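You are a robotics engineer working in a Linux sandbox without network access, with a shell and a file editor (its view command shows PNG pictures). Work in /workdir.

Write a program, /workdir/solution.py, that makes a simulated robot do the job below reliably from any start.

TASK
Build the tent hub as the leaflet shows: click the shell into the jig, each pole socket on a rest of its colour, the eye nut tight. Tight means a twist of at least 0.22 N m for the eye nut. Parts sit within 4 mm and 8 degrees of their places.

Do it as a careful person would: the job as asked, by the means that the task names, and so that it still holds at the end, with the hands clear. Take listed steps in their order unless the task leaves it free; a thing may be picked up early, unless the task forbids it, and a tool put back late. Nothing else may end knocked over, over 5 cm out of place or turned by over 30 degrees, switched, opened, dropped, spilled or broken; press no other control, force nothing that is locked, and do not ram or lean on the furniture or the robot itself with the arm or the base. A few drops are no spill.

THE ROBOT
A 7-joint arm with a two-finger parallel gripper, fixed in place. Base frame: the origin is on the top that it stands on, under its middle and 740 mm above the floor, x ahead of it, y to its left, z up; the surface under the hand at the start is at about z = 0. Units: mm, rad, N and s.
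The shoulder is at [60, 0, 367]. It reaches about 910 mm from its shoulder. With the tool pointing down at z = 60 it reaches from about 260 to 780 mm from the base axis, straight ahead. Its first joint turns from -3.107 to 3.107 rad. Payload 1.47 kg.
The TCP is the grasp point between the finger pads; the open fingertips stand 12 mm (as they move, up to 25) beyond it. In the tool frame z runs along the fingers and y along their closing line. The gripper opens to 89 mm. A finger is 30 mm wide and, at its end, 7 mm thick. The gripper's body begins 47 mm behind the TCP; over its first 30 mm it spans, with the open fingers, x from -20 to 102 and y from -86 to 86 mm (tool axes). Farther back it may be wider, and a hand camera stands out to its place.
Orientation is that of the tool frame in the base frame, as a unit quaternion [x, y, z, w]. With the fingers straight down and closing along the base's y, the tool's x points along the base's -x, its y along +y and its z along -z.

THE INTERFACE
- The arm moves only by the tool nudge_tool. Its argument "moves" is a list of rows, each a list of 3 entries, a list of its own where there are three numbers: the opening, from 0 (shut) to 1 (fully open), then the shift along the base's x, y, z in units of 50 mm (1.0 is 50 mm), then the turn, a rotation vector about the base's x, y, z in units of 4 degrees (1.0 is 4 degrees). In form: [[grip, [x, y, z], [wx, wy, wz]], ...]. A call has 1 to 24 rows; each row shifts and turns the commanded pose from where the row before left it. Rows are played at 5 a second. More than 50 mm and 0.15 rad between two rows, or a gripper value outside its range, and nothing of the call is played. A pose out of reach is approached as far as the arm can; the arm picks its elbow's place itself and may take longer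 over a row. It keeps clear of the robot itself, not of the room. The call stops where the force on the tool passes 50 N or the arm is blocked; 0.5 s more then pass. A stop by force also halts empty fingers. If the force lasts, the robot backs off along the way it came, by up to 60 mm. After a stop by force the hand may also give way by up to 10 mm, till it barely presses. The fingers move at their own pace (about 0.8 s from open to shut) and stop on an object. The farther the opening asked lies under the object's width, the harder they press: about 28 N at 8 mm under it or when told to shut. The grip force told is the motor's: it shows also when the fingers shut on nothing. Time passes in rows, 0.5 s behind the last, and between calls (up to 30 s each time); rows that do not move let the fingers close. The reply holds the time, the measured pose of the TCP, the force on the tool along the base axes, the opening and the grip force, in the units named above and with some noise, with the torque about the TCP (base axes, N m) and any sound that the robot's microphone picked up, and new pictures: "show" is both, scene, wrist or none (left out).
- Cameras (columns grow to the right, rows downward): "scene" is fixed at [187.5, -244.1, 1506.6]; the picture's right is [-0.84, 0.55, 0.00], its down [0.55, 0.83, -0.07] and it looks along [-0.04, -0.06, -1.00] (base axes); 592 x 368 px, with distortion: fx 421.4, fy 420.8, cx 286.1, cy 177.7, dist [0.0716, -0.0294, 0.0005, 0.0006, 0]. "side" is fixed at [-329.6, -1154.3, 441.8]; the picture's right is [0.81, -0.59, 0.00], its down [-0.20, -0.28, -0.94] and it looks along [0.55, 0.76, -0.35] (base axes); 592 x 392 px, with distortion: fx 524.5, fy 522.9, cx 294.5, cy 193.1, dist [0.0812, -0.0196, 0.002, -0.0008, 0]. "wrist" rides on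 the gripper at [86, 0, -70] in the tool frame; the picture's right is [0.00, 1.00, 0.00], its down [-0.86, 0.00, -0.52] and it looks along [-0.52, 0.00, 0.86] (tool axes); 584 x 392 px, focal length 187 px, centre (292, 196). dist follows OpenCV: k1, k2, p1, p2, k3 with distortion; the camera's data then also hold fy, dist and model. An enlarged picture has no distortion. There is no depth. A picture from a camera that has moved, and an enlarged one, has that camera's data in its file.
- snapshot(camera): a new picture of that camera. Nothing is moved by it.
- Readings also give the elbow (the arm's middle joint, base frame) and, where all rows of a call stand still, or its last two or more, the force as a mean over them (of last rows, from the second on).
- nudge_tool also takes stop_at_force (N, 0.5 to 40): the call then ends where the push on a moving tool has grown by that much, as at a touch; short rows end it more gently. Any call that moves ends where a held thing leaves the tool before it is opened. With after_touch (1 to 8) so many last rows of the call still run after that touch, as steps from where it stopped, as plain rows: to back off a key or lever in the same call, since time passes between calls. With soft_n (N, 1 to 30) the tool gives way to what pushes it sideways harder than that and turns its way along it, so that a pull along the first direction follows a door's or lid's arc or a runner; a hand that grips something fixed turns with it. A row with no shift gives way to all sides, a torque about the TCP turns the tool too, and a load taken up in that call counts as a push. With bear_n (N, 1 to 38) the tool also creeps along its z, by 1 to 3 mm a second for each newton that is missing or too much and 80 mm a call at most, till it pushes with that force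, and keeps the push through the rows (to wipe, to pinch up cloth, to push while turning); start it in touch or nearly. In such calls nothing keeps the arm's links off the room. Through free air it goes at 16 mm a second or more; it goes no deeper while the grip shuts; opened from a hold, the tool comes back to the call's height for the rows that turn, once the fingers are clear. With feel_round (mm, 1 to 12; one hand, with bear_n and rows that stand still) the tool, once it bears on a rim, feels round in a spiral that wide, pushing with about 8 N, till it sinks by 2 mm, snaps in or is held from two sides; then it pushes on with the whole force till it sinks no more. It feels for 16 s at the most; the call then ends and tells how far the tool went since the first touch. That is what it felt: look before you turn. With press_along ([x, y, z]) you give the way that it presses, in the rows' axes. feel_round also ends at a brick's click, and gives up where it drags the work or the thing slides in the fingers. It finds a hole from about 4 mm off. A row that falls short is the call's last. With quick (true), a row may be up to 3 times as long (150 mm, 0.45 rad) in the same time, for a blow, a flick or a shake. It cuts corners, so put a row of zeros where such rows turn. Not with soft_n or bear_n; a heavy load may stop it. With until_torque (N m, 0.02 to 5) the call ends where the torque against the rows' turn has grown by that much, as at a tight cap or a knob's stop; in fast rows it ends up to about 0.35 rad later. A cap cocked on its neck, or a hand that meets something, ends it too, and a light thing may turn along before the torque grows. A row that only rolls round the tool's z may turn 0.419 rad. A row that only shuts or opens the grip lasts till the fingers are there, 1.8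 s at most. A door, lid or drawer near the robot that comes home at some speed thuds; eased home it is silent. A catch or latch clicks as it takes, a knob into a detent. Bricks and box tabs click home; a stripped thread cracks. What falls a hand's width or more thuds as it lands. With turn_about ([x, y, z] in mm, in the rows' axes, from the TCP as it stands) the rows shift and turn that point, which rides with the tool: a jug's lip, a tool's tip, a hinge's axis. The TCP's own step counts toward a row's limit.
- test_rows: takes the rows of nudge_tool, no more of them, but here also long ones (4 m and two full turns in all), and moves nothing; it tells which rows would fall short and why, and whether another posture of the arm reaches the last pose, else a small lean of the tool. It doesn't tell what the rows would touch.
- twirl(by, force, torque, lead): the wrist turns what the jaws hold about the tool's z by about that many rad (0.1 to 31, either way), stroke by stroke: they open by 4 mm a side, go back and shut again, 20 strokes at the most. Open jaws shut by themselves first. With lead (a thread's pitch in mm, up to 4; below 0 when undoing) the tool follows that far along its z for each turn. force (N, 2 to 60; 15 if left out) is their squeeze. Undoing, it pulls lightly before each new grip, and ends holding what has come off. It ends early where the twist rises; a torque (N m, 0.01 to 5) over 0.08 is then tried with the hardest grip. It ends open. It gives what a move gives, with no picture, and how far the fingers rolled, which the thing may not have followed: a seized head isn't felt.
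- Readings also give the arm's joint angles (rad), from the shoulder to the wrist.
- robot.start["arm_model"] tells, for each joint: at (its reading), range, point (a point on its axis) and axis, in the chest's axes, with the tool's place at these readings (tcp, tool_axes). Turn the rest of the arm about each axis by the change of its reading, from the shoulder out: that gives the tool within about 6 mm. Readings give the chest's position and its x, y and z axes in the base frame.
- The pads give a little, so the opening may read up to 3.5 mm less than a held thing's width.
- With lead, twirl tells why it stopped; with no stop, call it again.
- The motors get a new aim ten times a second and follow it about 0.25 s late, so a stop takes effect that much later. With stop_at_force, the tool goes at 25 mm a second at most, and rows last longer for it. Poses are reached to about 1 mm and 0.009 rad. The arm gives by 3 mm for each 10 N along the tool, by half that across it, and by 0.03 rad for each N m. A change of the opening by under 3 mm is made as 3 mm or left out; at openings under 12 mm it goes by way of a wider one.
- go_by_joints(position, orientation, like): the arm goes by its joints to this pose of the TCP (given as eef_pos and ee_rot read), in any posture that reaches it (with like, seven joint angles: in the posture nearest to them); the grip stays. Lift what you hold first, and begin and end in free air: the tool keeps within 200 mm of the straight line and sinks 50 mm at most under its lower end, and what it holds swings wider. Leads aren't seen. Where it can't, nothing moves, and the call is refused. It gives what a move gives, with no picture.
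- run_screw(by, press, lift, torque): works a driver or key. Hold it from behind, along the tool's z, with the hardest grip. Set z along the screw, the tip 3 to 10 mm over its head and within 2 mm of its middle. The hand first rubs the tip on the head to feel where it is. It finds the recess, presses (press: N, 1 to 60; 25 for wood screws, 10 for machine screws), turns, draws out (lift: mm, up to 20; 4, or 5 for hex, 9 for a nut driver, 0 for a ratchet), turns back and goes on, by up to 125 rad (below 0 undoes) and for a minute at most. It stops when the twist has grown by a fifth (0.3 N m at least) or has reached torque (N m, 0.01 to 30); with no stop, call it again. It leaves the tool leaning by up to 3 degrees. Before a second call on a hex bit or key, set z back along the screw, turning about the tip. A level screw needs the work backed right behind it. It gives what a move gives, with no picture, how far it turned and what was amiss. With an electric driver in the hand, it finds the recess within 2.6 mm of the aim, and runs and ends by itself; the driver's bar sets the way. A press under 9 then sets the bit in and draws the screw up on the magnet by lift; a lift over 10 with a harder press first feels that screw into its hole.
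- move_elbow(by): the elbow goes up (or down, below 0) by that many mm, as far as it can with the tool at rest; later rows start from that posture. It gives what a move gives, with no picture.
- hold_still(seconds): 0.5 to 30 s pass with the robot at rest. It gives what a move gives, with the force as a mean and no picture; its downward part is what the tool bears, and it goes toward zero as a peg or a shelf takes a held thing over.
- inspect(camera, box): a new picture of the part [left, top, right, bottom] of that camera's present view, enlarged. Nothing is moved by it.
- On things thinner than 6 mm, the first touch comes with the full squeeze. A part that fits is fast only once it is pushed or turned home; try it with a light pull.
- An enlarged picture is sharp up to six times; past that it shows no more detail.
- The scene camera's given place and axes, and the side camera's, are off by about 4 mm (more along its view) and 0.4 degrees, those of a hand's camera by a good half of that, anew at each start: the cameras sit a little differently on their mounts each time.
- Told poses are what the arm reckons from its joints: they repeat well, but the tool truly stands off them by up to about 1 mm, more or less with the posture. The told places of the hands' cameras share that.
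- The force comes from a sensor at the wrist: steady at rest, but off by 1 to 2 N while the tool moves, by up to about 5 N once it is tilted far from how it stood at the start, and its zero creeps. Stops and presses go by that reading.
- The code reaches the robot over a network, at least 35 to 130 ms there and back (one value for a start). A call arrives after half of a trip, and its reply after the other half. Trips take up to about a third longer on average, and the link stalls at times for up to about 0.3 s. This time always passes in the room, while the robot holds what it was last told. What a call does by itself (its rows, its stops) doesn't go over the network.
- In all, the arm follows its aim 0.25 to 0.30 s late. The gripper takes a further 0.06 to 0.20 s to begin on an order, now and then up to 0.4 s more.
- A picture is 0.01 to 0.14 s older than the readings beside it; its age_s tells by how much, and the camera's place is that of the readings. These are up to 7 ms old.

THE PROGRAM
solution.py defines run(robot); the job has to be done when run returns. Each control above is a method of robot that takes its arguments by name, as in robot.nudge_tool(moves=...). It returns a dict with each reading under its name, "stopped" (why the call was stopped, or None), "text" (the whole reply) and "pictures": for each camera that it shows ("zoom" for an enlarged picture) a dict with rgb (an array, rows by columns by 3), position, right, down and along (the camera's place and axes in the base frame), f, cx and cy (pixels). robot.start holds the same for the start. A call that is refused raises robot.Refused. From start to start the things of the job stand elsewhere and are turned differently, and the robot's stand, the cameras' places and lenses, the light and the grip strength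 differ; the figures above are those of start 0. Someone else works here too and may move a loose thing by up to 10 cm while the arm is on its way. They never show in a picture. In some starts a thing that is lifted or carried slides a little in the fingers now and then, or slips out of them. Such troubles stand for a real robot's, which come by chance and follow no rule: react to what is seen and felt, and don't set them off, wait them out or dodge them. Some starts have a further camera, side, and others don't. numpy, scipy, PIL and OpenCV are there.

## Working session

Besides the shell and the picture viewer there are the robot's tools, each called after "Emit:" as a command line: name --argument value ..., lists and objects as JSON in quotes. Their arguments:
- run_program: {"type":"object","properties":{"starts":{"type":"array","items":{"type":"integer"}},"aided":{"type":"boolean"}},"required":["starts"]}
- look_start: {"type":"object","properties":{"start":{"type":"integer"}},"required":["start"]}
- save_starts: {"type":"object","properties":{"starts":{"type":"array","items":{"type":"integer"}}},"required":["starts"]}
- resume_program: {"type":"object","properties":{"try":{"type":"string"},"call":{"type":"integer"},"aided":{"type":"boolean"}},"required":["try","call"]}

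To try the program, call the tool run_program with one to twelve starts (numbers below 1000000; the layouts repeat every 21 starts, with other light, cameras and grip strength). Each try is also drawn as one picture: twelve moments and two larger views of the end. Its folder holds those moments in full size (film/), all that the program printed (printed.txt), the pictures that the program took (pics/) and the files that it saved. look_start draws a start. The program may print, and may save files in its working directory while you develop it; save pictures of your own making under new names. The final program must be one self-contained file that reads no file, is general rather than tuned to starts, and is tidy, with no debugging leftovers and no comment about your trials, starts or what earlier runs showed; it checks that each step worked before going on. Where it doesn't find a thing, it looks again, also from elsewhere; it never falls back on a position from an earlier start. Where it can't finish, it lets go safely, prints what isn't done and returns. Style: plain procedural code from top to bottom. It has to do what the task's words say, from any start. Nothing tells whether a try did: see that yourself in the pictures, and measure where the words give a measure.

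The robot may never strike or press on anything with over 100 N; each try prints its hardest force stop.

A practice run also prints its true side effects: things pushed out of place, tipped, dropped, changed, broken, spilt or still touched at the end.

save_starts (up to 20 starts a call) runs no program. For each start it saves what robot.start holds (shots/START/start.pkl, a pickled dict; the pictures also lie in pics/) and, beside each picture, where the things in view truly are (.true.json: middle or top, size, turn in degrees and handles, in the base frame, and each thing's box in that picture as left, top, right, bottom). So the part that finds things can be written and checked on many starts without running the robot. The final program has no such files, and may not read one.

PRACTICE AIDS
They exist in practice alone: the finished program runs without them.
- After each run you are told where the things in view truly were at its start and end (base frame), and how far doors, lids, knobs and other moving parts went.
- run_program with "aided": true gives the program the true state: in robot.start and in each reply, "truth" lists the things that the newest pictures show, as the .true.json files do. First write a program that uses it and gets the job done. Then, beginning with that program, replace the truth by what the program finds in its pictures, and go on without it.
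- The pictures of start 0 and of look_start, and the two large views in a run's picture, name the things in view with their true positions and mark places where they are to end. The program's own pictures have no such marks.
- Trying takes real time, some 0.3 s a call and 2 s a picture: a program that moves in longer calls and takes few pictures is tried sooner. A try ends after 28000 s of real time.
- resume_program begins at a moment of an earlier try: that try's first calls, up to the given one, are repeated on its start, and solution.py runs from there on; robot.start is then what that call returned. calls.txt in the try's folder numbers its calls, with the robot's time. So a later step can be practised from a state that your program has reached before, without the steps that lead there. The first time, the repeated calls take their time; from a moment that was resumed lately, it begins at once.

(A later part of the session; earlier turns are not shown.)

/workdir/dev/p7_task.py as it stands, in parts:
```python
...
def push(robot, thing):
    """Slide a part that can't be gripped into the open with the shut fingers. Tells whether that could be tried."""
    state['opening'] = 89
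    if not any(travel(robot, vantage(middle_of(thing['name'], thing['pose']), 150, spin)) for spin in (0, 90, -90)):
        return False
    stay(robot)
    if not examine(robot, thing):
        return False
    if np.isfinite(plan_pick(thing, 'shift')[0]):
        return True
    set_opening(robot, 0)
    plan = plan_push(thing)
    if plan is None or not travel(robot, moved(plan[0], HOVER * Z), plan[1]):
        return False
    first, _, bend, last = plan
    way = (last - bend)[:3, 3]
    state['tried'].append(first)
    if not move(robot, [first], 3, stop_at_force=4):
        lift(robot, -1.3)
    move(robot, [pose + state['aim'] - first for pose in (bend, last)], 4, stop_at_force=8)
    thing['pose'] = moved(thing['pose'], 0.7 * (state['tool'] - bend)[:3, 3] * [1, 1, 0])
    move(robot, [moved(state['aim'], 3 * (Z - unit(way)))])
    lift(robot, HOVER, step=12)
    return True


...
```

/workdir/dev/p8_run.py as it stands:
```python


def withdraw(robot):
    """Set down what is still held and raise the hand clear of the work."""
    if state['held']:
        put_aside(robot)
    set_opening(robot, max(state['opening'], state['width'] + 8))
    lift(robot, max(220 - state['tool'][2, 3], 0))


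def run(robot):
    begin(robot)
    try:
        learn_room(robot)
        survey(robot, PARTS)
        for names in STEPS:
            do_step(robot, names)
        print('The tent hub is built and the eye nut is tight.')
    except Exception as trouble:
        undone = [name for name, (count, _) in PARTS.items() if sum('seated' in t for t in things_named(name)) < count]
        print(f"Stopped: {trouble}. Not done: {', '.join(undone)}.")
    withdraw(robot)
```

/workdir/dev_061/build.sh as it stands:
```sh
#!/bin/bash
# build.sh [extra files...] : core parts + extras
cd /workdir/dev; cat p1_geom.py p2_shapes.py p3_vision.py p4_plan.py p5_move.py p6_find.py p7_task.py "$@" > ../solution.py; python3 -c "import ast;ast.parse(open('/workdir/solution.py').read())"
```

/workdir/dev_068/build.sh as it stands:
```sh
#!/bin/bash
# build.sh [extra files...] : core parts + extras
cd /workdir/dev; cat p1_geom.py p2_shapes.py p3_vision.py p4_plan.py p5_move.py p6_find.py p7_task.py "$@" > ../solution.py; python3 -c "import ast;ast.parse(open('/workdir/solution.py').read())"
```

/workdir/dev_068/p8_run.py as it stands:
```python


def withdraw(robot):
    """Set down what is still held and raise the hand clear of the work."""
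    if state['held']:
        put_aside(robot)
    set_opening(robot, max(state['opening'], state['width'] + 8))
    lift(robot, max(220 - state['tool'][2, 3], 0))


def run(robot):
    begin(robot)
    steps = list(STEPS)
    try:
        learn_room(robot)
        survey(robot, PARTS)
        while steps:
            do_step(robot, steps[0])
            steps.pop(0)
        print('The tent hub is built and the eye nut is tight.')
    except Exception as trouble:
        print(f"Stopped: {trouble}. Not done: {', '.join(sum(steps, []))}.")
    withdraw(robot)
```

```bash
cd /workdir; awk '{a=$2-pa; pa=$2; printf "%s:%s:%.1f  ", $1,substr($4,1,2),a; if (NR%12==0) print ""}' runs/073_start193/calls.txt; echo; echo; awk '{a=$2-pa; pa=$2; printf "%s:%s:%.1f  ", $1,substr($4,1,2),a; if (NR%12==0) print ""}' runs/074_start193/calls.txt | head -30; sed -n '/handle shell call 26/,/handle buffer ring/p' runs/074_start193/trace.txt | cut -c1-200
```

```text
1:nu:1.2  2:in:0.1  3:in:0.1  4:go:7.0  5:go:3.3  6:in:0.1  7:in:0.1  8:go:10.5  9:in:0.1  10:go:2.8  11:in:0.1  12:go:4.7  
13:in:0.0  14:go:2.9  15:in:0.1  16:go:8.5  17:in:0.1  18:in:2.2  19:in:6.3  20:in:4.3  21:in:2.6  22:go:3.9  23:in:0.0  24:in:3.5  
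25:go:4.5  26:in:0.1  27:go:9.0  28:nu:1.4  29:in:0.1  30:nu:3.2  31:nu:2.1  32:nu:2.4  33:nu:1.0  34:nu:1.6  35:go:2.4  36:in:0.1  
37:nu:2.6  38:nu:2.2  39:nu:2.3  40:nu:0.7  41:nu:0.8  42:nu:0.8  43:nu:0.8  44:nu:0.8  45:nu:0.8  46:nu:0.8  47:nu:0.8  48:nu:0.8  
49:nu:0.8  50:nu:0.8  51:nu:0.9  52:nu:0.8  53:nu:0.8  54:nu:0.8  55:nu:0.8  56:nu:0.8  57:nu:1.2  58:nu:1.6  59:go:3.3  60:nu:1.2  
61:in:0.1  62:nu:1.4  63:nu:2.1  64:nu:2.2  65:nu:1.8  66:nu:1.3  67:nu:1.6  68:go:1.9  69:in:0.0  70:nu:1.0  71:nu:0.9  72:nu:0.8  
73:nu:0.8  74:nu:0.8  75:nu:5.4  76:nu:1.1  77:nu:1.0  78:nu:1.6  79:in:0.1  80:go:2.5  81:nu:1.4  82:in:0.1  83:go:4.9  84:nu:1.6  
85:in:0.0  86:nu:2.2  87:nu:2.1  88:nu:2.4  89:nu:1.6  90:nu:1.4  91:go:2.4  92:in:0.0  93:nu:1.1  94:nu:1.9  95:nu:3.3  96:nu:1.0  
97:nu:1.6  98:in:0.0  99:go:3.2  100:nu:1.4  101:in:0.1  102:nu:2.6  103:go:4.0  104:nu:4.6  105:nu:4.1  106:nu:0.8  107:nu:1.8  108:go:3.8  
109:nu:1.5  110:in:0.1  111:nu:2.8  112:go:2.4  113:nu:4.6  114:nu:3.8  115:nu:0.8  116:nu:1.6  117:go:4.1  118:nu:1.6  119:in:0.1  120:nu:2.2  
121:nu:2.1  122:nu:2.2  123:nu:1.2  124:nu:1.4  125:nu:1.7  126:go:2.0  127:go:2.0  128:nu:0.8  129:in:0.1  130:nu:1.1  131:nu:2.0  132:nu:3.3  
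133:nu:1.5  134:nu:1.6  135:in:0.0  136:go:6.4  137:nu:1.3  138:in:0.1  139:nu:1.9  140:nu:2.1  141:nu:2.3  142:nu:1.3  143:nu:1.4  144:go:3.2  
145:in:0.1  146:nu:1.0  147:nu:2.0  148:nu:0.7  149:nu:0.8  150:nu:3.4  151:nu:1.1  152:nu:1.6  153:in:0.1  154:go:5.8  155:nu:1.3  156:in:0.1  
157:nu:2.1  158:nu:2.1  159:nu:2.4  160:nu:1.2  161:nu:1.3  162:nu:1.8  163:go:1.4  164:nu:0.8  165:in:0.1  166:nu:1.0  167:nu:2.1  168:nu:3.2  
169:nu:0.9  170:nu:1.6  171:in:0.1  172:go:6.8  173:nu:1.3  174:in:0.1  175:nu:2.1  176:nu:2.1  177:nu:2.2  178:nu:1.2  179:nu:1.4  180:nu:2.1  
181:go:2.4  182:nu:0.7  183:in:0.1  184:nu:1.0  185:nu:2.0  186:nu:3.2  187:nu:1.0  188:nu:1.6  189:in:0.1  190:go:4.6  191:nu:1.3  192:in:0.1  
193:nu:2.2  194:nu:2.1  195:nu:2.2  196:nu:1.0  197:nu:1.4  198:nu:1.8  199:go:2.8  200:nu:0.8  201:in:0.1  202:nu:1.0  203:nu:2.0  204:nu:3.1  
205:nu:1.0  206:nu:1.6  207:in:0.1  208:go:1.7  209:nu:1.6  210:in:0.1  211:in:0.2  212:in:0.1  213:in:0.1  214:in:0.1  215:in:0.2  216:go:3.6  
217:nu:1.9  218:in:0.1  219:nu:1.7  220:nu:2.1  221:nu:0.8  222:nu:0.8  223:nu:0.8  224:nu:2.4  225:nu:1.2  226:nu:1.4  227:nu:1.6  228:go:2.0  
229:in:0.0  230:nu:1.2  231:nu:1.2  232:nu:5.1  233:nu:1.5  234:nu:1.6  235:in:0.0  236:go:2.5  237:nu:1.4  238:in:0.0  239:go:4.6  240:nu:1.4  
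241:in:0.0  242:nu:1.6  243:nu:2.1  244:nu:2.4  245:nu:1.2  246:nu:1.4  247:go:2.4  248:in:0.1  249:in:0.2  250:nu:1.7  251:nu:1.9  252:nu:3.3  
253:nu:1.0  254:nu:1.6  255:in:0.1  256:go:2.9  257:nu:1.4  258:in:0.1  259:go:2.7  260:nu:0.8  261:in:0.0  262:nu:2.6  263:go:3.0  264:nu:4.4  
265:nu:0.8  266:nu:1.6  267:nu:0.8  268:nu:1.6  269:go:3.4  270:nu:1.3  271:in:0.1  272:go:3.7  273:nu:1.2  274:in:0.0  275:nu:2.7  276:go:3.4  
277:nu:4.5  278:nu:0.8  279:nu:3.0  280:nu:0.8  281:nu:1.5  282:go:5.2  283:nu:1.4  284:in:0.1  285:go:4.3  286:nu:1.2  287:in:0.1  288:nu:3.0  
289:go:3.5  290:nu:4.6  291:nu:3.0  292:nu:0.8  293:nu:1.6  294:go:6.7  295:nu:1.4  296:in:0.0  297:nu:3.0  298:nu:2.1  299:nu:3.0  300:nu:0.8  
301:nu:1.7  302:nu:1.4  303:nu:1.7  304:go:1.9  305:go:2.5  306:nu:0.8  307:in:0.0  308:nu:1.1  309:nu:2.5  310:nu:4.8  311:nu:1.2  312:nu:1.6  
313:nu:2.3  314:go:2.1  315:go:1.6  316:nu:0.8  317:nu:0.8  318:in:0.1  319:nu:1.5  320:nu:2.1  321:nu:2.4  322:nu:1.2  323:nu:1.4  324:go:5.8  
325:in:0.1  326:in:0.3  327:nu:0.9  328:nu:2.1  329:nu:4.2  330:nu:0.8  331:nu:1.6  332:nu:1.6  333:nu:1.6  334:nu:1.6  335:nu:1.6  336:nu:1.6  
337:nu:1.6  338:nu:0.8  339:nu:0.8  340:nu:0.7  341:nu:0.8  342:nu:0.8  343:nu:1.2  344:nu:5.4  345:nu:0.8  346:nu:1.2  347:nu:3.4  348:nu:3.0  
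349:nu:3.0  350:nu:3.0  351:nu:1.0  352:nu:1.4  353:nu:5.4  354:nu:0.8  355:nu:1.3  356:nu:3.0  357:nu:2.6  358:nu:2.6  359:nu:2.6  360:nu:2.6  
361:nu:1.0  362:nu:1.2  363:nu:5.4  364:nu:0.8  365:nu:1.2  366:nu:2.6  367:nu:2.6  368:nu:2.6  369:nu:2.6  370:nu:2.5  371:nu:1.0  372:nu:1.4  
373:nu:5.5  374:nu:0.8  375:nu:1.2  376:nu:2.6  377:nu:2.6  378:nu:2.6  379:nu:2.6  380:nu:2.6  381:nu:1.0  382:nu:1.3  383:nu:5.4  384:nu:0.8  
385:nu:1.4  386:nu:2.8  387:nu:2.8  388:nu:2.8  389:nu:2.8  390:nu:2.8  391:nu:1.0  392:nu:1.4  393:nu:5.4  394:nu:0.8  395:nu:1.2  396:nu:3.2  
397:nu:2.7  398:nu:2.8  399:nu:2.8  400:nu:2.8  401:nu:1.0  402:nu:1.2  403:nu:5.4  404:nu:0.8  405:nu:1.4  406:nu:2.6  407:nu:2.6  408:nu:2.6  
409:nu:2.5  410:nu:2.6  411:nu:1.0  412:nu:1.2  413:nu:5.4  414:nu:0.8  415:nu:1.2  416:nu:3.0  417:nu:2.6  418:nu:2.6  419:nu:2.6  420:nu:2.6  
421:nu:1.0  422:nu:1.2  423:nu:5.3  424:nu:0.8  425:nu:1.4  426:nu:3.2  427:nu:2.8  428:nu:2.8  429:nu:2.8  430:nu:2.8  431:nu:1.0  432:nu:1.4  
433:nu:5.4  434:nu:0.8  435:nu:1.4  436:nu:3.5  437:nu:2.8  438:nu:2.8  439:nu:2.8  440:nu:2.8  441:nu:1.0  442:nu:1.4  443:nu:5.4  444:nu:0.8  
445:nu:1.4  446:nu:3.0  447:nu:2.6  448:nu:3.4  449:nu:1.0  450:nu:1.2  451:nu:0.8  452:nu:0.8  453:nu:0.8  454:nu:0.7  455:nu:0.8  456:nu:0.8  
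457:nu:0.8  458:nu:0.8  459:nu:0.8  460:nu:0.8  461:nu:0.8  462:nu:0.8  463:nu:1.4  464:nu:1.6  465:nu:1.4  466:nu:1.0  

1:nu:1.2  2:in:0.0  3:in:0.2  4:go:6.5  5:go:3.3  6:in:0.0  7:in:0.1  8:go:10.3  9:in:0.1  10:go:2.8  11:in:0.1  12:go:4.6  
13:in:0.1  14:go:2.8  15:in:0.1  16:go:7.7  17:in:0.1  18:in:2.3  19:in:5.8  20:in:4.6  21:in:2.3  22:go:4.0  23:in:0.1  24:in:3.4  
25:go:4.1  26:in:0.0  27:go:10.0  28:nu:1.6  29:in:0.0  30:nu:2.8  31:nu:2.2  32:nu:2.1  33:nu:1.2  34:nu:1.4  35:go:2.7  36:in:0.1  
37:nu:2.9  38:nu:2.2  39:nu:2.7  40:nu:0.8  41:nu:0.7  42:nu:0.8  43:nu:0.8  44:nu:0.8  45:nu:0.8  46:nu:0.8  47:nu:0.8  48:nu:0.8  
49:nu:0.8  50:nu:0.8  51:nu:0.8  52:nu:0.8  53:nu:0.8  54:nu:1.2  55:nu:1.6  56:go:3.5  57:nu:1.2  58:in:0.1  59:nu:1.7  60:nu:2.1  
61:nu:2.2  62:nu:1.2  63:nu:1.4  64:nu:1.7  65:go:1.9  66:in:0.1  67:nu:1.0  68:nu:0.9  69:nu:0.8  70:nu:0.8  71:nu:0.8  72:nu:5.4  
73:nu:0.8  74:nu:1.2  75:nu:1.6  76:in:0.0  77:go:1.6  78:nu:1.4  79:in:0.1  80:go:5.4  81:nu:1.4  82:in:0.1  83:nu:2.3  84:nu:2.1  
85:nu:2.4  86:nu:1.4  87:nu:1.4  88:go:2.5  89:in:0.1  90:nu:1.1  91:nu:1.9  92:nu:3.2  93:nu:1.0  94:nu:1.6  95:in:0.0  96:go:3.4  
97:nu:1.5  98:in:0.1  99:nu:2.8  100:go:4.1  101:nu:4.6  102:nu:4.2  103:nu:0.8  104:nu:1.6  105:go:4.1  106:nu:1.6  107:in:0.1  108:nu:3.0  
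109:go:4.3  110:nu:4.6  111:nu:4.2  112:nu:0.8  113:nu:1.7  114:go:2.8  115:nu:1.6  116:in:0.0  117:go:3.9  118:nu:0.8  119:in:0.1  120:nu:2.6  
121:nu:2.1  122:nu:0.8  123:nu:2.4  124:nu:1.4  125:nu:1.4  126:nu:2.3  127:go:1.9  128:go:2.1  129:nu:0.7  130:in:0.1  131:nu:1.1  132:nu:2.0  
133:nu:3.3  134:nu:1.0  135:nu:1.6  136:in:0.1  137:go:7.3  138:nu:1.3  139:in:0.1  140:nu:2.3  141:nu:2.1  142:nu:0.8  143:nu:2.2  144:nu:1.4  
145:nu:1.4  146:go:3.3  147:in:0.1  148:nu:1.0  149:nu:2.0  150:nu:3.4  151:nu:1.5  152:nu:1.6  153:in:0.0  154:go:6.6  155:nu:1.3  156:in:0.1  
157:nu:2.3  158:nu:2.1  159:nu:0.8  160:nu:2.4  161:nu:1.4  162:nu:1.4  163:go:1.8  164:in:0.1  165:nu:1.1  166:nu:1.9  167:nu:3.2  168:nu:1.2  
169:nu:1.5  170:in:0.1  171:go:7.0  172:nu:1.3  173:in:0.1  174:nu:2.2  175:nu:2.2  176:nu:2.4  177:nu:1.5  178:nu:1.4  179:nu:2.2  180:go:2.4  
181:nu:0.8  182:in:0.1  183:nu:1.0  184:nu:1.9  185:nu:3.2  186:nu:1.0  187:nu:1.6  188:in:0.1  189:go:4.8  190:nu:1.3  191:in:0.1  192:nu:2.2  
193:nu:2.1  194:nu:2.2  195:nu:1.2  196:nu:1.4  197:nu:2.1  198:go:2.9  199:nu:0.9  200:in:0.0  201:nu:1.0  202:nu:2.0  203:nu:3.2  204:nu:1.2  
205:nu:1.6  206:in:0.1  207:go:1.9  208:nu:1.4  209:in:0.1  210:in:0.1  211:in:0.1  212:in:0.2  213:in:0.1  214:in:0.1  215:go:3.1  216:nu:1.4  
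217:in:0.0  218:nu:2.0  219:nu:2.1  220:nu:2.2  221:nu:1.7  222:nu:1.5  223:nu:1.6  224:go:1.9  225:in:0.1  226:nu:1.1  227:nu:1.3  228:nu:5.0  
229:nu:1.6  230:nu:1.6  231:in:0.0  232:go:2.6  233:nu:1.9  234:in:0.0  235:go:4.6  236:nu:1.4  237:in:0.1  238:nu:1.6  239:nu:2.1  240:nu:2.2  
241:nu:1.2  242:nu:1.5  243:go:1.7  244:in:0.1  245:in:0.3  246:nu:0.8  247:nu:2.0  248:nu:3.3  249:nu:1.5  250:nu:1.6  251:in:0.1  252:go:3.0  
253:nu:1.4  254:in:0.1  255:go:2.6  256:nu:0.8  257:in:0.0  258:nu:2.7  259:go:2.9  260:nu:4.5  261:nu:0.8  262:nu:3.0  263:nu:0.8  264:nu:1.6  
265:go:4.8  266:nu:1.4  267:in:0.1  268:go:3.9  269:nu:1.4  270:in:0.1  271:nu:2.3  272:go:3.0  273:nu:4.6  274:nu:0.8  275:nu:3.0  276:nu:0.8  
277:nu:1.5  278:go:4.8  279:nu:1.4  280:in:0.0  281:go:4.0  282:nu:1.3  283:in:0.1  284:nu:2.6  285:go:3.4  286:go:1.8  287:nu:4.6  288:nu:4.1  
289:nu:0.8  290:nu:1.6  291:go:5.6  292:go:1.9  293:nu:1.7  294:in:0.1  295:nu:3.4  296:nu:2.1  297:nu:2.9  298:nu:0.8  299:nu:1.7  300:nu:1.6  
301:nu:1.6  302:go:2.2  303:go:2.5  304:nu:0.8  305:in:0.1  306:nu:1.1  307:nu:2.5  308:nu:0.8  309:nu:4.4  310:nu:1.2  311:nu:1.6  312:nu:2.3  
313:go:2.1  314:go:1.6  315:nu:0.8  316:nu:0.8  317:in:0.1  318:nu:1.5  319:nu:2.1  320:nu:2.4  321:nu:1.2  322:nu:1.4  323:go:5.8  324:in:0.1  
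325:in:0.3  326:nu:0.8  327:nu:2.2  328:nu:4.2  329:nu:0.8  330:nu:1.5  331:nu:1.6  332:nu:1.6  333:nu:1.6  334:nu:1.6  335:nu:1.6  336:nu:1.6  
337:nu:0.8  338:nu:0.8  339:nu:0.8  340:nu:0.8  341:nu:0.7  342:nu:1.9  343:nu:5.4  344:nu:0.7  345:nu:1.4  346:nu:3.4  347:nu:3.0  348:nu:3.0  
349:nu:3.0  350:nu:1.2  351:nu:1.4  352:nu:5.3  353:nu:0.8  354:nu:1.4  355:nu:2.6  356:nu:2.6  357:nu:2.6  358:nu:2.6  359:nu:2.6  360:nu:1.0  
CHECKPOINT handle shell call 26
  > plan_pick shell seat cost 1.7 [396.2  22.9  58.2] tilt 0.0 yaw -8.2 op 25.8 (0.7s)
27 go_by   t77 [396.7  24.5 116. ] F [0.0, 0.5, 0.2] T 0.0 w 88.8 0.1 [-0.03  0.06  0.1   2.73 -0.02  0.35  0.23]  
28 nudge 1  t78 [396.5  24.2 115.8] F [-0.1, 0.5, 0.2] T 0.0 w 25.7 0.2   mean force: [0.07, 0.49, 0.14]
29 picture 16 wrist zoom 2.2
  > refit shell q 0.53 [397.   23.4  -0. ] tilt 0.3 yaw 51.7 moved [ 1.   0.4 -0. ] (1.2s)
  > refit buffer ring q 0.75 [456.1 135.4  -0.1] tilt 0.2 yaw -2.5 moved [ 1.1  0.3 -0. ] (0.0s)
  > plan_pick shell seat cost 0.2 [397.2  23.3  58.2] tilt 0.0 yaw -8.3 op 25.8 (0.7s)
30 nudge 1  t81 [397.5  24.4 115.6] F [0.4, 0.5, 0.1] T 0.0 w 25.7 0.0   
31 nudge 4 {'stop_at_force': 6} t83 [398.2  24.5  78.1] F [0.2, 0.4, -0.1] T 0.0 w 25.7 0.1   
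32 nudge 8 {'stop_at_force': 4} t85 [397.9  24.4  58.5] F [0.0, 0.3, 0.1] T 0.01 w 25.7 0.0   
33 nudge 1  t86 [397.7  24.4  58.5] F [0.0, 0.3, 0.1] T 0.01 w 14.0 27.8   mean force: [0.07, 0.31, 0.14]
34 nudge 4  t88 [397.7  24.2  93.6] F [0.0, 0.3, -1.2] T 0.0 w 14.0 28.1   
  > pick shell seat True (3.0s)
35 go_by   t91 [ 467.3 -239.3  121.3] F [0.2, 0.3, -1.0] T -0.01 w 14.0 27.8 [-0.51  0.36 -0.02  2.24  0.01  0.53  0.26]  
36 picture 17 wrist zoom 2.6
  > examine_held shell True [-0.2 -0.  58.6] change [0.1 0.  0.1] turn [ 0.  -0.1  0. ] q [0.4  0.54 0.39 0.32] (1.3s)
37 nudge 1  t94 [ 466.1 -240.5  120.6] F [0.3, 0.6, -1.3] T 0.0 w 14.0 28.0   
38 nudge 5 {'stop_at_force': 8} t96 [ 466.8 -239.8   79.8] F [0.3, 0.3, -1.0] T 0.0 w 14.0 27.7   
39 nudge 10 {'stop_at_force': 4} t98 [ 467.3 -240.7   64.5] F [0.2, -0.7, 0.6] T 0.0 w 14.0 28.4  stopped in row 10: the force on the tool changed by as much  
  > set_down left 1.7 part [ 466.9 -242.1    5.9] tilt 0.1 yaw 14.8 target [ 466.1 -241.2    4.2] tilt 0.0 yaw 14.6 (0.0s)
40 nudge 1  t99 [ 467.1 -240.6   64.5] F [1.5, -2.0, 1.5] T -0.01 w 14.0 28.0   
41 nudge 1  t100 [ 467.3 -240.7   64.4] F [-0.5, -0.3, 4.9] T 0.0 w 14.0 28.6   
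42 nudge 1  t101 [ 467.5 -240.8   64.3] F [-1.0, 0.8, 8.9] T 0.0 w 14.0 27.8   
43 nudge 1  t102 [ 467.7 -240.9   64.3] F [-1.9, 1.3, 11.0] T 0.0 w 14.0 27.8   
44 nudge 1  t102 [ 467.8 -241.    64.3] F [-3.5, 1.3, 15.3] T 0.0 w 14.0 28.0   
45 nudge 1  t103 [ 467.7 -241.    64.2] F [-3.1, 1.3, 16.8] T -0.01 w 14.0 27.8   
46 nudge 1  t104 [ 467.7 -241.1   64.2] F [-2.9, 1.0, 19.8] T -0.01 w 14.0 27.8   
47 nudge 1  t105 [ 467.3 -241.1   63.1] F [-4.2, 1.7, 20.1] T -0.01 w 14.0 27.6   heard: snap
48 nudge 1  t106 [ 467.2 -241.    63.1] F [2.5, -2.5, -0.9] T -0.02 w 14.0 28.5   
49 nudge 1  t106 [ 467.2 -241.    63.1] F [2.4, -2.3, -0.7] T 0.01 w 14.0 27.8   
50 nudge 1  t107 [ 467.2 -241.    63.1] F [3.6, -3.3, -3.2] T -0.01 w 14.0 28.5   
51 nudge 1  t108 [ 467.2 -241.    63.1] F [3.4, -2.9, -3.1] T 0.02 w 14.0 27.7   
52 nudge 1  t109 [ 467.2 -241.    63.1] F [4.4, -3.7, -5.6] T -0.01 w 14.0 28.3   
53 nudge 1  t110 [ 467.2 -241.    63.1] F [2.6, -2.6, -0.9] T 0.0 w 14.0 27.6   
54 nudge 1  t111 [ 466.6 -240.4   63.2] F [0.0, 0.2, 0.0] T 0.0 w 21.9 0.1   mean force: [0.8, -0.6, -0.16]
55 nudge 5  t112 [ 466.1 -240.   121.1] F [0.2, 0.3, 0.2] T -0.01 w 21.9 0.1   
  > plan_pick buffer ring seat cost 3.4 [456.2 135.4  32.9] tilt 0.0 yaw -2.5 op 48 (0.7s)
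CHECKPOINT handle buffer ring call 55
```

```bash
cd /workdir; printf 'def run(robot):\n    print(robot.start["text"])\n' > solution.py
```

```text
(no output)
```

Emit:
resume_program --try "073_start193" --call 58

```text
start 193: the program ran to its end; ended at 116 s after 0 calls; force stops 0; side effects: none; picture: runs/075_start193/film.png
truly, at the start (base frame, mm): buffer ring middle [456.0, 136.0, 9.0], turned 1.0 degrees; blue pole socket middle [572.0, -583.0, 9.0], turned 152.0 degrees; blue pole socket middle [484.0, -422.0, 9.0], turned -111.0 degrees; blue pole socket middle [666.0, -199.0, 9.0], turned 70.0 degrees; blue pole socket middle [733.0, -250.0, 9.0], turned -130.0 degrees; red pole socket middle [580.0, -491.0, 9.0], turned -23.0 degrees; red pole socket middle [571.0, -327.0, 9.0], turned -117.0 degrees; hub cover middle [225.0, -102.0, 9.0], turned 21.0 degrees; thick washer middle [557.0, -59.0, 4.0], turned -97.0 degrees; hub shell middle [397.0, 24.0, 33.0], turned -128.0 degrees; eye nut middle [351.0, -154.0, 9.0], turned 122.0 degrees; leaflet middle [204.0, -413.0, 133.0], turned 133.0 degrees
truly, at the end (base frame, mm): buffer ring middle [456.0, 136.0, 9.0], turned 1.0 degrees; blue pole socket middle [572.0, -583.0, 9.0], turned 152.0 degrees; blue pole socket middle [484.0, -422.0, 9.0], turned -111.0 degrees; blue pole socket middle [666.0, -199.0, 9.0], turned 70.0 degrees; blue pole socket middle [733.0, -250.0, 9.0], turned -130.0 degrees; red pole socket middle [580.0, -491.0, 9.0], turned -23.0 degrees; red pole socket middle [571.0, -327.0, 9.0], turned -117.0 degrees; hub cover middle [225.0, -102.0, 9.0], turned 21.0 degrees; thick washer middle [557.0, -59.0, 4.0], turned -97.0 degrees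; hub shell middle [467.0, -241.0, 38.0], turned -165.0 degrees; eye nut middle [351.0, -154.0, 9.0], turned 122.0 degrees; socket rest middle [672.0, -439.0, 9.0], turned 135.0 degrees; leaflet middle [204.0, -413.0, 133.0], turned 133.0 degrees
time_s: 115.9
eef_pos: [466.9, -241.5, 121.0]
ee_rot: [0.739, -0.674, 0.005, 0.002]
contact_force: [-0.1, 0.3, 0.1]
torque: [-0.04, 0.0, -0.01]
gripper_width: 21.9
grasp_force: 0.1
joint angles: [-0.513, 0.365, -0.019, 2.241, 0.0, 0.529, 0.946]
elbow: [192.9, -75.9, 621.9]
joints allow a turn about the tool's z of: [2.793, -4.712]
chest position: [-0.1, -0.2, 367.1]
chest axes: [[1.0, 0.0, 0.0], [0.0, 1.0, 0.0], [0.0, 0.0, 1.0]]
```

Emit:
resume_program --try "073_start193" --call 266

```text
start 193: the program ran to its end; ended at 460 s after 0 calls; force stops 0; side effects: none; picture: runs/076_start193/film.png
truly, at the start (base frame, mm): buffer ring middle [456.0, 136.0, 9.0], turned 1.0 degrees; blue pole socket middle [572.0, -583.0, 9.0], turned 152.0 degrees; blue pole socket middle [484.0, -422.0, 9.0], turned -111.0 degrees; blue pole socket middle [666.0, -199.0, 9.0], turned 70.0 degrees; blue pole socket middle [733.0, -250.0, 9.0], turned -130.0 degrees; red pole socket middle [580.0, -491.0, 9.0], turned -23.0 degrees; red pole socket middle [571.0, -327.0, 9.0], turned -117.0 degrees; hub cover middle [225.0, -102.0, 9.0], turned 21.0 degrees; thick washer middle [557.0, -59.0, 4.0], turned -97.0 degrees; hub shell middle [397.0, 24.0, 33.0], turned -128.0 degrees; eye nut middle [351.0, -154.0, 9.0], turned 122.0 degrees; leaflet middle [204.0, -413.0, 133.0], turned 133.0 degrees
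truly, at the end (base frame, mm): buffer ring middle [467.0, -241.0, 26.0], turned -45.0 degrees; blue pole socket middle [418.0, -192.0, 26.0], turned 135.0 degrees; blue pole socket middle [449.0, -307.0, 26.0], turned -105.0 degrees; blue pole socket middle [515.0, -289.0, 26.0], turned -44.0 degrees; blue pole socket middle [398.0, -259.0, 26.0], turned -165.0 degrees; red pole socket middle [533.0, -223.0, 26.0], turned 15.0 degrees; red pole socket middle [484.0, -173.0, 26.0], turned 75.0 degrees; hub cover middle [467.0, -241.0, 45.0], turned 22.0 degrees; thick washer middle [467.0, -241.0, 58.0], turned -126.0 degrees; hub shell middle [467.0, -241.0, 38.0], turned -165.0 degrees; eye nut middle [350.0, -152.0, 9.0], turned 129.0 degrees; leaflet middle [204.0, -413.0, 133.0], turned 133.0 degrees
time_s: 459.9
eef_pos: [309.0, -127.9, 38.2]
ee_rot: [0.961, -0.227, -0.152, -0.04]
contact_force: [0.1, 0.0, -0.1]
torque: [-0.01, 0.03, 0.02]
gripper_width: 0.0
grasp_force: 22.9
joint angles: [-0.471, 0.363, -0.003, 2.62, 0.012, 0.475, -0.023]
elbow: [195.9, -69.9, 621.9]
joints allow a turn about the tool's z of: [3.84, -3.84]
chest position: [-0.1, -0.2, 367.1]
chest axes: [[1.0, 0.0, 0.0], [0.0, 1.0, 0.0], [0.0, 0.0, 1.0]]
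```

```bash
cd /workdir; cp final_073.py solution.py
```

```text
(no output)
```

```bash
cd /workdir; sed -n '/handle eye nut call 254/,/handle eye nut call 311/p' runs/074_start193/trace.txt | cut -c1-230 | head -100; sed -n '/^def plan_push/,/^def [a-z_]*(/p' dev/p4_plan.py
```

```text
CHECKPOINT handle eye nut call 254
255 go_by   t451 [ 351.8 -151.1  150.3] F [0.3, -0.2, -0.3] T -0.01 w 88.8 0.0 [-0.49 -0.1   0.02  2.76  0.01  0.48 -0.  ]  
256 nudge 1  t452 [ 351.6 -151.7  150.1] F [0.3, 0.4, -0.7] T 0.0 w 88.8 0.1   mean force: [0.21, 0.16, -0.51]
257 picture 58 wrist zoom 3.7
  > refit eye nut q 0.43 [ 329.6 -169.1   15.1] tilt 75.8 yaw 33.0 moved [ 1.4 -2.1  0. ] (0.3s)
  > plan_pick eye nut shift cost inf False op None (0.5s)
258 nudge 1  t455 [ 351.7 -151.6  150. ] F [0.3, 0.0, -0.5] T 0.0 w 0.0 19.7   mean force: [0.32, 0.14, -0.56]
  > plan_push eye nut ('[ 349.4 -146.1   32.8] tilt 18.0 yaw -11.3', array([ 349., -146.,   33.]), array([ 305., -137.,   33.])) (1.5s)
259 go_by   t458 [ 349.6 -144.6   90.9] F [-0.2, 0.2, 0.1] T 0.02 w 0.0 20.2 [-0.49  0.26  0.02  2.49  0.    0.7  -0.26]  
260 nudge 20 {'stop_at_force': 4} t462 [ 350.2 -145.6   39.3] F [0.3, 0.4, 0.4] T 0.03 w 0.0 19.4  stopped in row 20: the force on the tool changed by as much  
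261 nudge 1  t463 [ 350.4 -145.5   38.9] F [0.6, 0.8, 2.1] T 0.03 w 0.0 20.3   
262 nudge 12 {'stop_at_force': 8} t466 [ 305.7 -135.7   37.9] F [0.0, 0.1, -0.4] T 0.01 w 0.0 19.9   
263 nudge 1  t467 [ 309.3 -136.6   41.6] F [0.0, 0.2, -0.3] T 0.02 w 0.0 19.9   
264 nudge 5  t468 [ 308.8 -135.8   98.9] F [0.1, 0.2, -0.6] T 0.01 w 0.0 19.9   
  > plan_pick eye nut stand cost 7.4 [ 327.6 -143.8   30. ] tilt 40.0 yaw 33.0 op 50.8 (1.5s)
CHECKPOINT handle eye nut call 264
  > plan_pick eye nut stand cost 7.4 [ 327.6 -143.8   30. ] tilt 40.0 yaw 33.0 op 50.8 (1.5s)
265 go_by   t473 [ 327.6 -142.7   87.4] F [0.0, 0.3, -0.3] T 0.03 w 0.0 20.3 [ 0.16  0.41 -0.34  2.42 -0.43  0.92 -0.41]  
266 nudge 1  t474 [ 328.1 -142.6   87.9] F [0.1, 0.0, -0.2] T 0.02 w 50.8 0.1   mean force: [-0.09, 0.1, -0.28]
267 picture 59 wrist zoom 2.3
  > refit eye nut q 0.59 [ 330.2 -173.2   15. ] tilt 76.0 yaw 44.5 moved [ 31.6 -10.5  -0.1] (0.8s)
  > plan_pick eye nut stand cost inf False op None (0.5s)
  > pick eye nut stand False (3.0s)
  > plan_pick eye nut stand cost inf False op None (0.4s)
  > plan_pick eye nut shift cost inf False op None (0.4s)
CHECKPOINT handle eye nut call 267
268 go_by   t478 [ 350.1 -153.6  150.3] F [0.3, -0.2, 0.2] T -0.01 w 50.8 0.1 [-0.36 -0.1  -0.13  2.75 -0.03  0.48  0.02]  
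269 nudge 1  t480 [ 350.  -153.5  150.3] F [0.1, 0.1, -0.3] T -0.01 w 88.8 0.1   mean force: [0.03, -0.01, -0.23]
270 picture 60 wrist zoom 3.9
  > refit eye nut q 0.50 [ 329.5 -173.    15. ] tilt 76.0 yaw 44.8 moved [-0.7  0.2  0. ] (0.3s)
  > plan_pick eye nut shift cost inf False op None (0.4s)
271 nudge 1  t482 [ 349.9 -153.5  150.1] F [-0.1, -0.1, -0.2] T -0.01 w 0.0 22.0   mean force: [0.0, -0.02, -0.28]
  > plan_push eye nut ('[ 345.5 -147.2   32.4] tilt 18.0 yaw -30.3', array([ 346., -147.,   32.]), array([ 307., -125.,   32.])) (1.5s)
272 go_by   t485 [ 346.5 -146.1   90.5] F [0.2, 0.2, -0.4] T 0.02 w 0.0 22.4 [-0.47  0.26  0.    2.5   0.01  0.7   0.04]  
273 nudge 20 {'stop_at_force': 4} t490 [ 346.1 -145.8   38.5] F [0.2, 0.2, -0.3] T 0.01 w 0.0 22.6  stopped in row 20: the force on the tool changed by as much  
274 nudge 1  t491 [ 346.3 -145.9   38.2] F [-0.1, 0.3, 2.0] T -0.01 w 0.0 22.3   
275 nudge 12 {'stop_at_force': 8} t494 [ 307.2 -123.7   37.7] F [0.1, 0.2, -0.3] T 0.02 w 0.0 23.3   
276 nudge 1  t494 [ 309.5 -124.9   40.5] F [0.4, 0.0, -0.3] T 0.01 w 0.0 22.3   
277 nudge 5  t496 [ 309.9 -125.    98.8] F [0.0, 0.3, -0.4] T 0.02 w 0.0 22.6   
  > plan_pick eye nut stand cost 7.5 [ 326.8 -132.9   30. ] tilt 40.0 yaw 44.8 op 50.8 (1.5s)
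CHECKPOINT handle eye nut call 277
  > plan_pick eye nut stand cost 7.5 [ 326.8 -132.9   30. ] tilt 40.0 yaw 44.8 op 50.8 (1.4s)
278 go_by   t501 [ 327.1 -131.9   88.3] F [0.0, 0.2, 0.0] T 0.02 w 0.0 22.6 [ 0.32  0.37 -0.43  2.51 -0.52  0.83 -0.45]  
279 nudge 1  t502 [ 327.6 -131.8   87.8] F [0.0, 0.0, -0.3] T 0.01 w 50.5 0.1   mean force: [-0.01, 0.02, -0.32]
280 picture 61 wrist zoom 2.3
  > refit eye nut q 0.49 [ 330.  -171.3   15. ] tilt 76.0 yaw 45.4 moved [ 27.7 -14.1   0. ] (0.7s)
  > plan_pick eye nut stand cost inf False op None (0.5s)
  > pick eye nut stand False (2.7s)
  > plan_pick eye nut stand cost inf False op None (0.4s)
  > plan_pick eye nut shift cost inf False op None (0.4s)
CHECKPOINT handle eye nut call 280
281 go_by   t506 [ 349.3 -151.2  150.1] F [0.1, 0.2, -0.3] T 0.0 w 50.5 0.1 [-0.47 -0.1  -0.01  2.76 -0.    0.48  0.01]  
282 nudge 1  t507 [ 349.3 -151.1  150. ] F [0.2, 0.2, -0.1] T 0.0 w 88.3 0.1   mean force: [0.07, 0.3, -0.25]
283 picture 62 wrist zoom 3.9
  > refit eye nut q 0.47 [ 328.5 -172.1   15. ] tilt 76.0 yaw 43.9 moved [-1.5 -0.8 -0. ] (0.4s)
  > plan_pick eye nut shift cost inf False op None (0.5s)
284 nudge 1  t510 [ 349.3 -151.1  149.8] F [0.1, 0.3, -0.3] T 0.0 w 0.0 22.7   mean force: [0.1, 0.31, -0.28]
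  > plan_push eye nut ('[ 348.8 -150.4   33.2] tilt 36.0 yaw -31.8', array([ 349., -150.,   33.]), array([ 310., -127.,   33.])) (1.5s)
285 go_by   t514 [ 369.5 -160.2  121. ] F [-0.2, 0.1, 0.0] T -0.01 w 0.0 22.6 [-0.4   0.05 -0.05  2.93  0.05 -0.15  0.01]  
286 go_by   t515 [ 349.3 -149.6   91.7] F [-0.1, 0.1, -0.2] T -0.01 w 0.0 22.7 [-0.44  0.55 -0.03  3.04  0.   -1.07  0.08]  
287 nudge 20 {'stop_at_force': 4} t520 [ 349.5 -149.4   33.6] F [-0.1, 0.6, -0.2] T -0.04 w 0.0 22.5   
288 nudge 12 {'stop_at_force': 8} t524 [ 310.7 -126.3   33.9] F [-0.1, 0.0, 0.1] T -0.04 w 0.0 22.5   
289 nudge 1  t525 [ 313.2 -127.3   36.5] F [-0.3, 0.4, -0.1] T -0.03 w 0.0 22.4   
290 nudge 5  t526 [ 313.3 -127.3   94.5] F [-0.3, 0.3, -0.3] T -0.02 w 0.0 22.0   
  > plan_pick eye nut stand cost 7.4 [ 326.3 -132.    30. ] tilt 40.0 yaw 43.9 op 50.8 (1.4s)
CHECKPOINT handle eye nut call 290
  > plan_pick eye nut stand cost 7.4 [ 326.3 -132.    30. ] tilt 40.0 yaw 43.9 op 50.8 (1.3s)
291 go_by   t532 [ 305.3 -136.9   90.9] F [0.1, 0.2, -0.3] T -0.01 w 0.0 22.2 [ 1.11  0.31 -1.42  2.94 -0.55  0.1   0.21]  
292 go_by   t534 [ 326.7 -130.8   88.1] F [-0.2, 0.3, -0.4] T 0.04 w 0.0 22.3 [ 0.32  0.37 -0.44  2.5  -0.51  0.83 -0.44]  
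293 nudge 1  t536 [ 326.7 -131.    87.9] F [-0.1, 0.3, -0.4] T 0.04 w 51.3 0.1   mean force: [-0.14, 0.23, -0.45]
294 picture 63 wrist zoom 2.3
  > refit eye nut q 0.46 [ 307.9 -159.    15. ] tilt 76.0 yaw 61.5 moved [ 6.5 -3.  -0. ] (0.7s)
  > plan_pick eye nut stand cost 7.3 [ 324.4 -128.6   30. ] tilt 40.0 yaw 61.5 op 50.8 (1.4s)
295 nudge 3  t539 [ 324.6 -127.6   88.2] F [-0.2, 0.5, -0.4] T 0.04 w 51.3 0.0   
296 nudge 4 {'stop_at_force': 6} t541 [ 325.1 -127.1   50.4] F [0.0, 0.2, -0.4] T 0.02 w 51.3 0.1   
297 nudge 11 {'stop_at_force': 4} t544 [ 325.6 -127.4   27. ] F [0.1, 0.7, 0.7] T 0.03 w 51.3 0.3  stopped in row 11: the force on the tool changed by as much  
298 nudge 1  t545 [ 325.3 -127.6   28. ] F [-0.2, 0.1, -0.2] T 0.03 w 51.3 0.1   
299 nudge 1  t547 [ 325.3 -127.3   28.3] F [-0.6, 0.2, -0.3] T 0.05 w 38.9 27.8   mean force: [-0.39, 0.36, -0.02]
300 nudge 4  t548 [ 324.8 -127.4   62.8] F [-0.4, 0.4, -0.9] T 0.05 w 38.9 28.0   
  > pick eye nut stand True (3.8s)
301 nudge 1  t550 [ 324.1 -127.5   92.9] F [0.2, 0.5, -1.5] T 0.01 w 38.9 28.1   
302 go_by   t552 [384.8  65.2  93.1] F [-0.2, 0.3, -1.2] T -0.02 w 38.9 27.1 [-0.8   0.22  0.78  2.83 -0.53  0.05 -0.52]  
303 go_by   t554 [439.3 127.3  92.6] F [-0.5, 0.5, -1.0] T -0.11 w 38.9 27.8 [-0.16  0.98  0.22  2.75 -0.36 -1.46 -0.43]  
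304 nudge 1  t555 [439.6 127.2  92.4] F [-0.4, 0.4, -1.3] T -0.07 w 38.9 27.7   
305 picture 64 wrist zoom 4.8
  > examine_held eye nut True [-18.3   0.1  32.6] change [-0.  0. -0.] turn [-0. -0. -0.] q [0.35 0.41 0.32 0.4 ] (0.2s)
306 nudge 1  t556 [439.6 127.2  92.4] F [-0.5, 0.6, -1.3] T -0.1 w 38.9 28.0   
307 nudge 5 {'stop_at_force': 8} t559 [440.3 127.4  45.9] F [-0.4, 0.6, -1.2] T -0.1 w 38.9 28.2   
308 nudge 1  t560 [440.1 127.4  46. ] F [-0.4, 0.4, -1.2] T -0.08 w 38.9 27.7   
309 nudge 24 {'stop_at_force': 2} t564 [439.7 127.3  36.2] F [0.0, 0.5, -0.2] T -0.07 w 38.9 27.2  stopped in row 19: the force on the tool changed by as much  
  > set_down left 2.3 part [454.9 135.1   3.5] tilt 5.9 yaw 119.9 target [455.  135.    1.3] tilt 6.0 yaw 120.0 (0.0s)
310 nudge 1  t565 [439.7 127.3  36.2] F [-0.1, 0.3, -0.3] T -0.04 w 46.7 0.1   mean force: [-0.21, 0.39, -0.37]
311 nudge 5  t567 [438.6 127.4  94.2] F [-0.5, 0.6, -0.6] T -0.1 w 46.7 0.1   
  > plan_pick eye nut seat cost 1.5 [454.9 135.1  46.1] tilt 0.0 yaw -60.1 op 20 (0.3s)
CHECKPOINT handle eye nut call 311
def plan_push(thing):
    """A way to slide a part that can't be gripped into the open with the shut fingers, from behind or with their
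    tips on it or in its hole: (the tool's first pose, its joint angles, two further poses), or None."""
    name, pose = thing['name'], thing['pose']
    middle, corners, hole = middle_of(name, pose), put(pose, corners_of(name)), put(pose, GRIPS[name][1] * Z) - 3 * Z
    room, full_room, fixed_room = (room_near(middle, 1, things) for things in (
        others(thing), state['things'], [t for t in others(thing) if t['name'] not in GRIPS or t.get('seated')]))
    heights = [height for height in corners[:, 2].min() + np.array([3, 10, 14]) if height < middle[2] + 9]
    options, leans = [], [(0, 0), *product((18, 36), (0, -35, 35, 180))]
    for (cost, way), quarter, (lean, side) in product(open_ways(thing, room, fixed_room), range(4), leans):
        along = unit(way @ pose[:3, 2] * pose[:3, 2] * [1, 1, 0]) if 'socket' in name else way
        tool = (frame(turn=lean * DEG * around(heading(outward(middle)) + (side - 90) * DEG))
                @ frame(turn=(heading(along) + quarter * np.pi / 2) * Z) @ frame(turn=np.pi * X))
        tips = put(tool, [(x, y, fingertip(0)) for x in (-15.5, 15.5) for y in (-7, 7)])
        tip = tips[tips[:, 2] < tips[:, 2].min() + 1].mean(0)
        rear = middle + along * ((corners - middle) @ along).min() + 20 * (way - along) * (quarter % 2)
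        touches = [((rear - back * along) * [1, 1, 0] + height * Z, back,
                    lean / 10 + height / 10 + back / 20 - quarter % 2 / 2)
                   for height in heights for back in (14, 24, 34)]
        touches.append((hole, 0, abs(tool[2, 1]) * 3 + 3 * (0.6 - abs(tool[2, 0]))
                        if name == 'eye nut' else 8 + lean / 10))
        for point, back, extra in touches:
            first = moved(tool, point - tip)
            options.append((first, moved(first, 15 * Z * (back == 0)), moved(first, back * along),
                            moved(first, back * along + 45 * way), cost + extra))
    if not options:
        return None
    firsts, touches, bends, lasts, costs = map(np.array, zip(*options))
    costs[hand_clearance(full_room, touches, 0) < 0] = np.inf
    for share in (0, 0.5, 1):
        costs[hand_clearance(fixed_room, bends + share * (lasts - bends), 0) < 0] = np.inf
    for _, i, joints in rated(firsts, costs + tried_before(firsts), room, 0):
        if np.isfinite(postures(lasts[i:i + 1], joints)[1][0]):
            return firsts[i], joints, bends[i], lasts[i]
    return None
```

```bash
cd /workdir; sed -n '56,59p;258,281p' runs/073_start193/calls.txt; cat runs/076_start193/calls.txt | tail -8; cmp solution.py final_073.py && echo same
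```

```text
56 113.1 s nudge_tool
57 114.3 s nudge_tool
58 115.9 s nudge_tool
59 119.2 s go_by_joints
258 443.9 s inspect
259 446.6 s go_by_joints
260 447.4 s nudge_tool
261 447.4 s inspect
262 450.0 s nudge_tool
263 453.0 s go_by_joints
264 457.4 s nudge_tool
265 458.2 s nudge_tool
266 459.8 s nudge_tool
267 460.6 s nudge_tool
268 462.2 s nudge_tool
269 465.6 s go_by_joints
270 466.9 s nudge_tool
271 467.0 s inspect
272 470.7 s go_by_joints
273 471.9 s nudge_tool
274 471.9 s inspect
275 474.6 s nudge_tool
276 478.0 s go_by_joints
277 482.5 s nudge_tool
278 483.3 s nudge_tool
279 486.3 s nudge_tool
280 487.1 s nudge_tool
281 488.6 s nudge_tool
259 444.5 s go_by_joints
260 445.3 s nudge_tool
261 445.3 s inspect
262 448.6 s nudge_tool
263 451.6 s go_by_joints
264 456.1 s nudge_tool
265 456.9 s nudge_tool
266 459.9 s nudge_tool
same
```

```bash
cd /workdir/dev; sed -i "s/for pose in (bend, last)\], 4, stop_at_force=8)/for pose in (bend, last)], 2, stop_at_force=8)/" p7_task.py; ./build.sh p8_run.py; cd ..; diff solution.py final_073.py; cp solution.py final_077.py; grep -nE "open\(|pickle|truth|SAY|CHECKPOINT" solution.py
```

```text
1583c1583
<     move(robot, [pose + state['aim'] - first for pose in (bend, last)], 2, stop_at_force=8)
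---
>     move(robot, [pose + state['aim'] - first for pose in (bend, last)], 4, stop_at_force=8)
```

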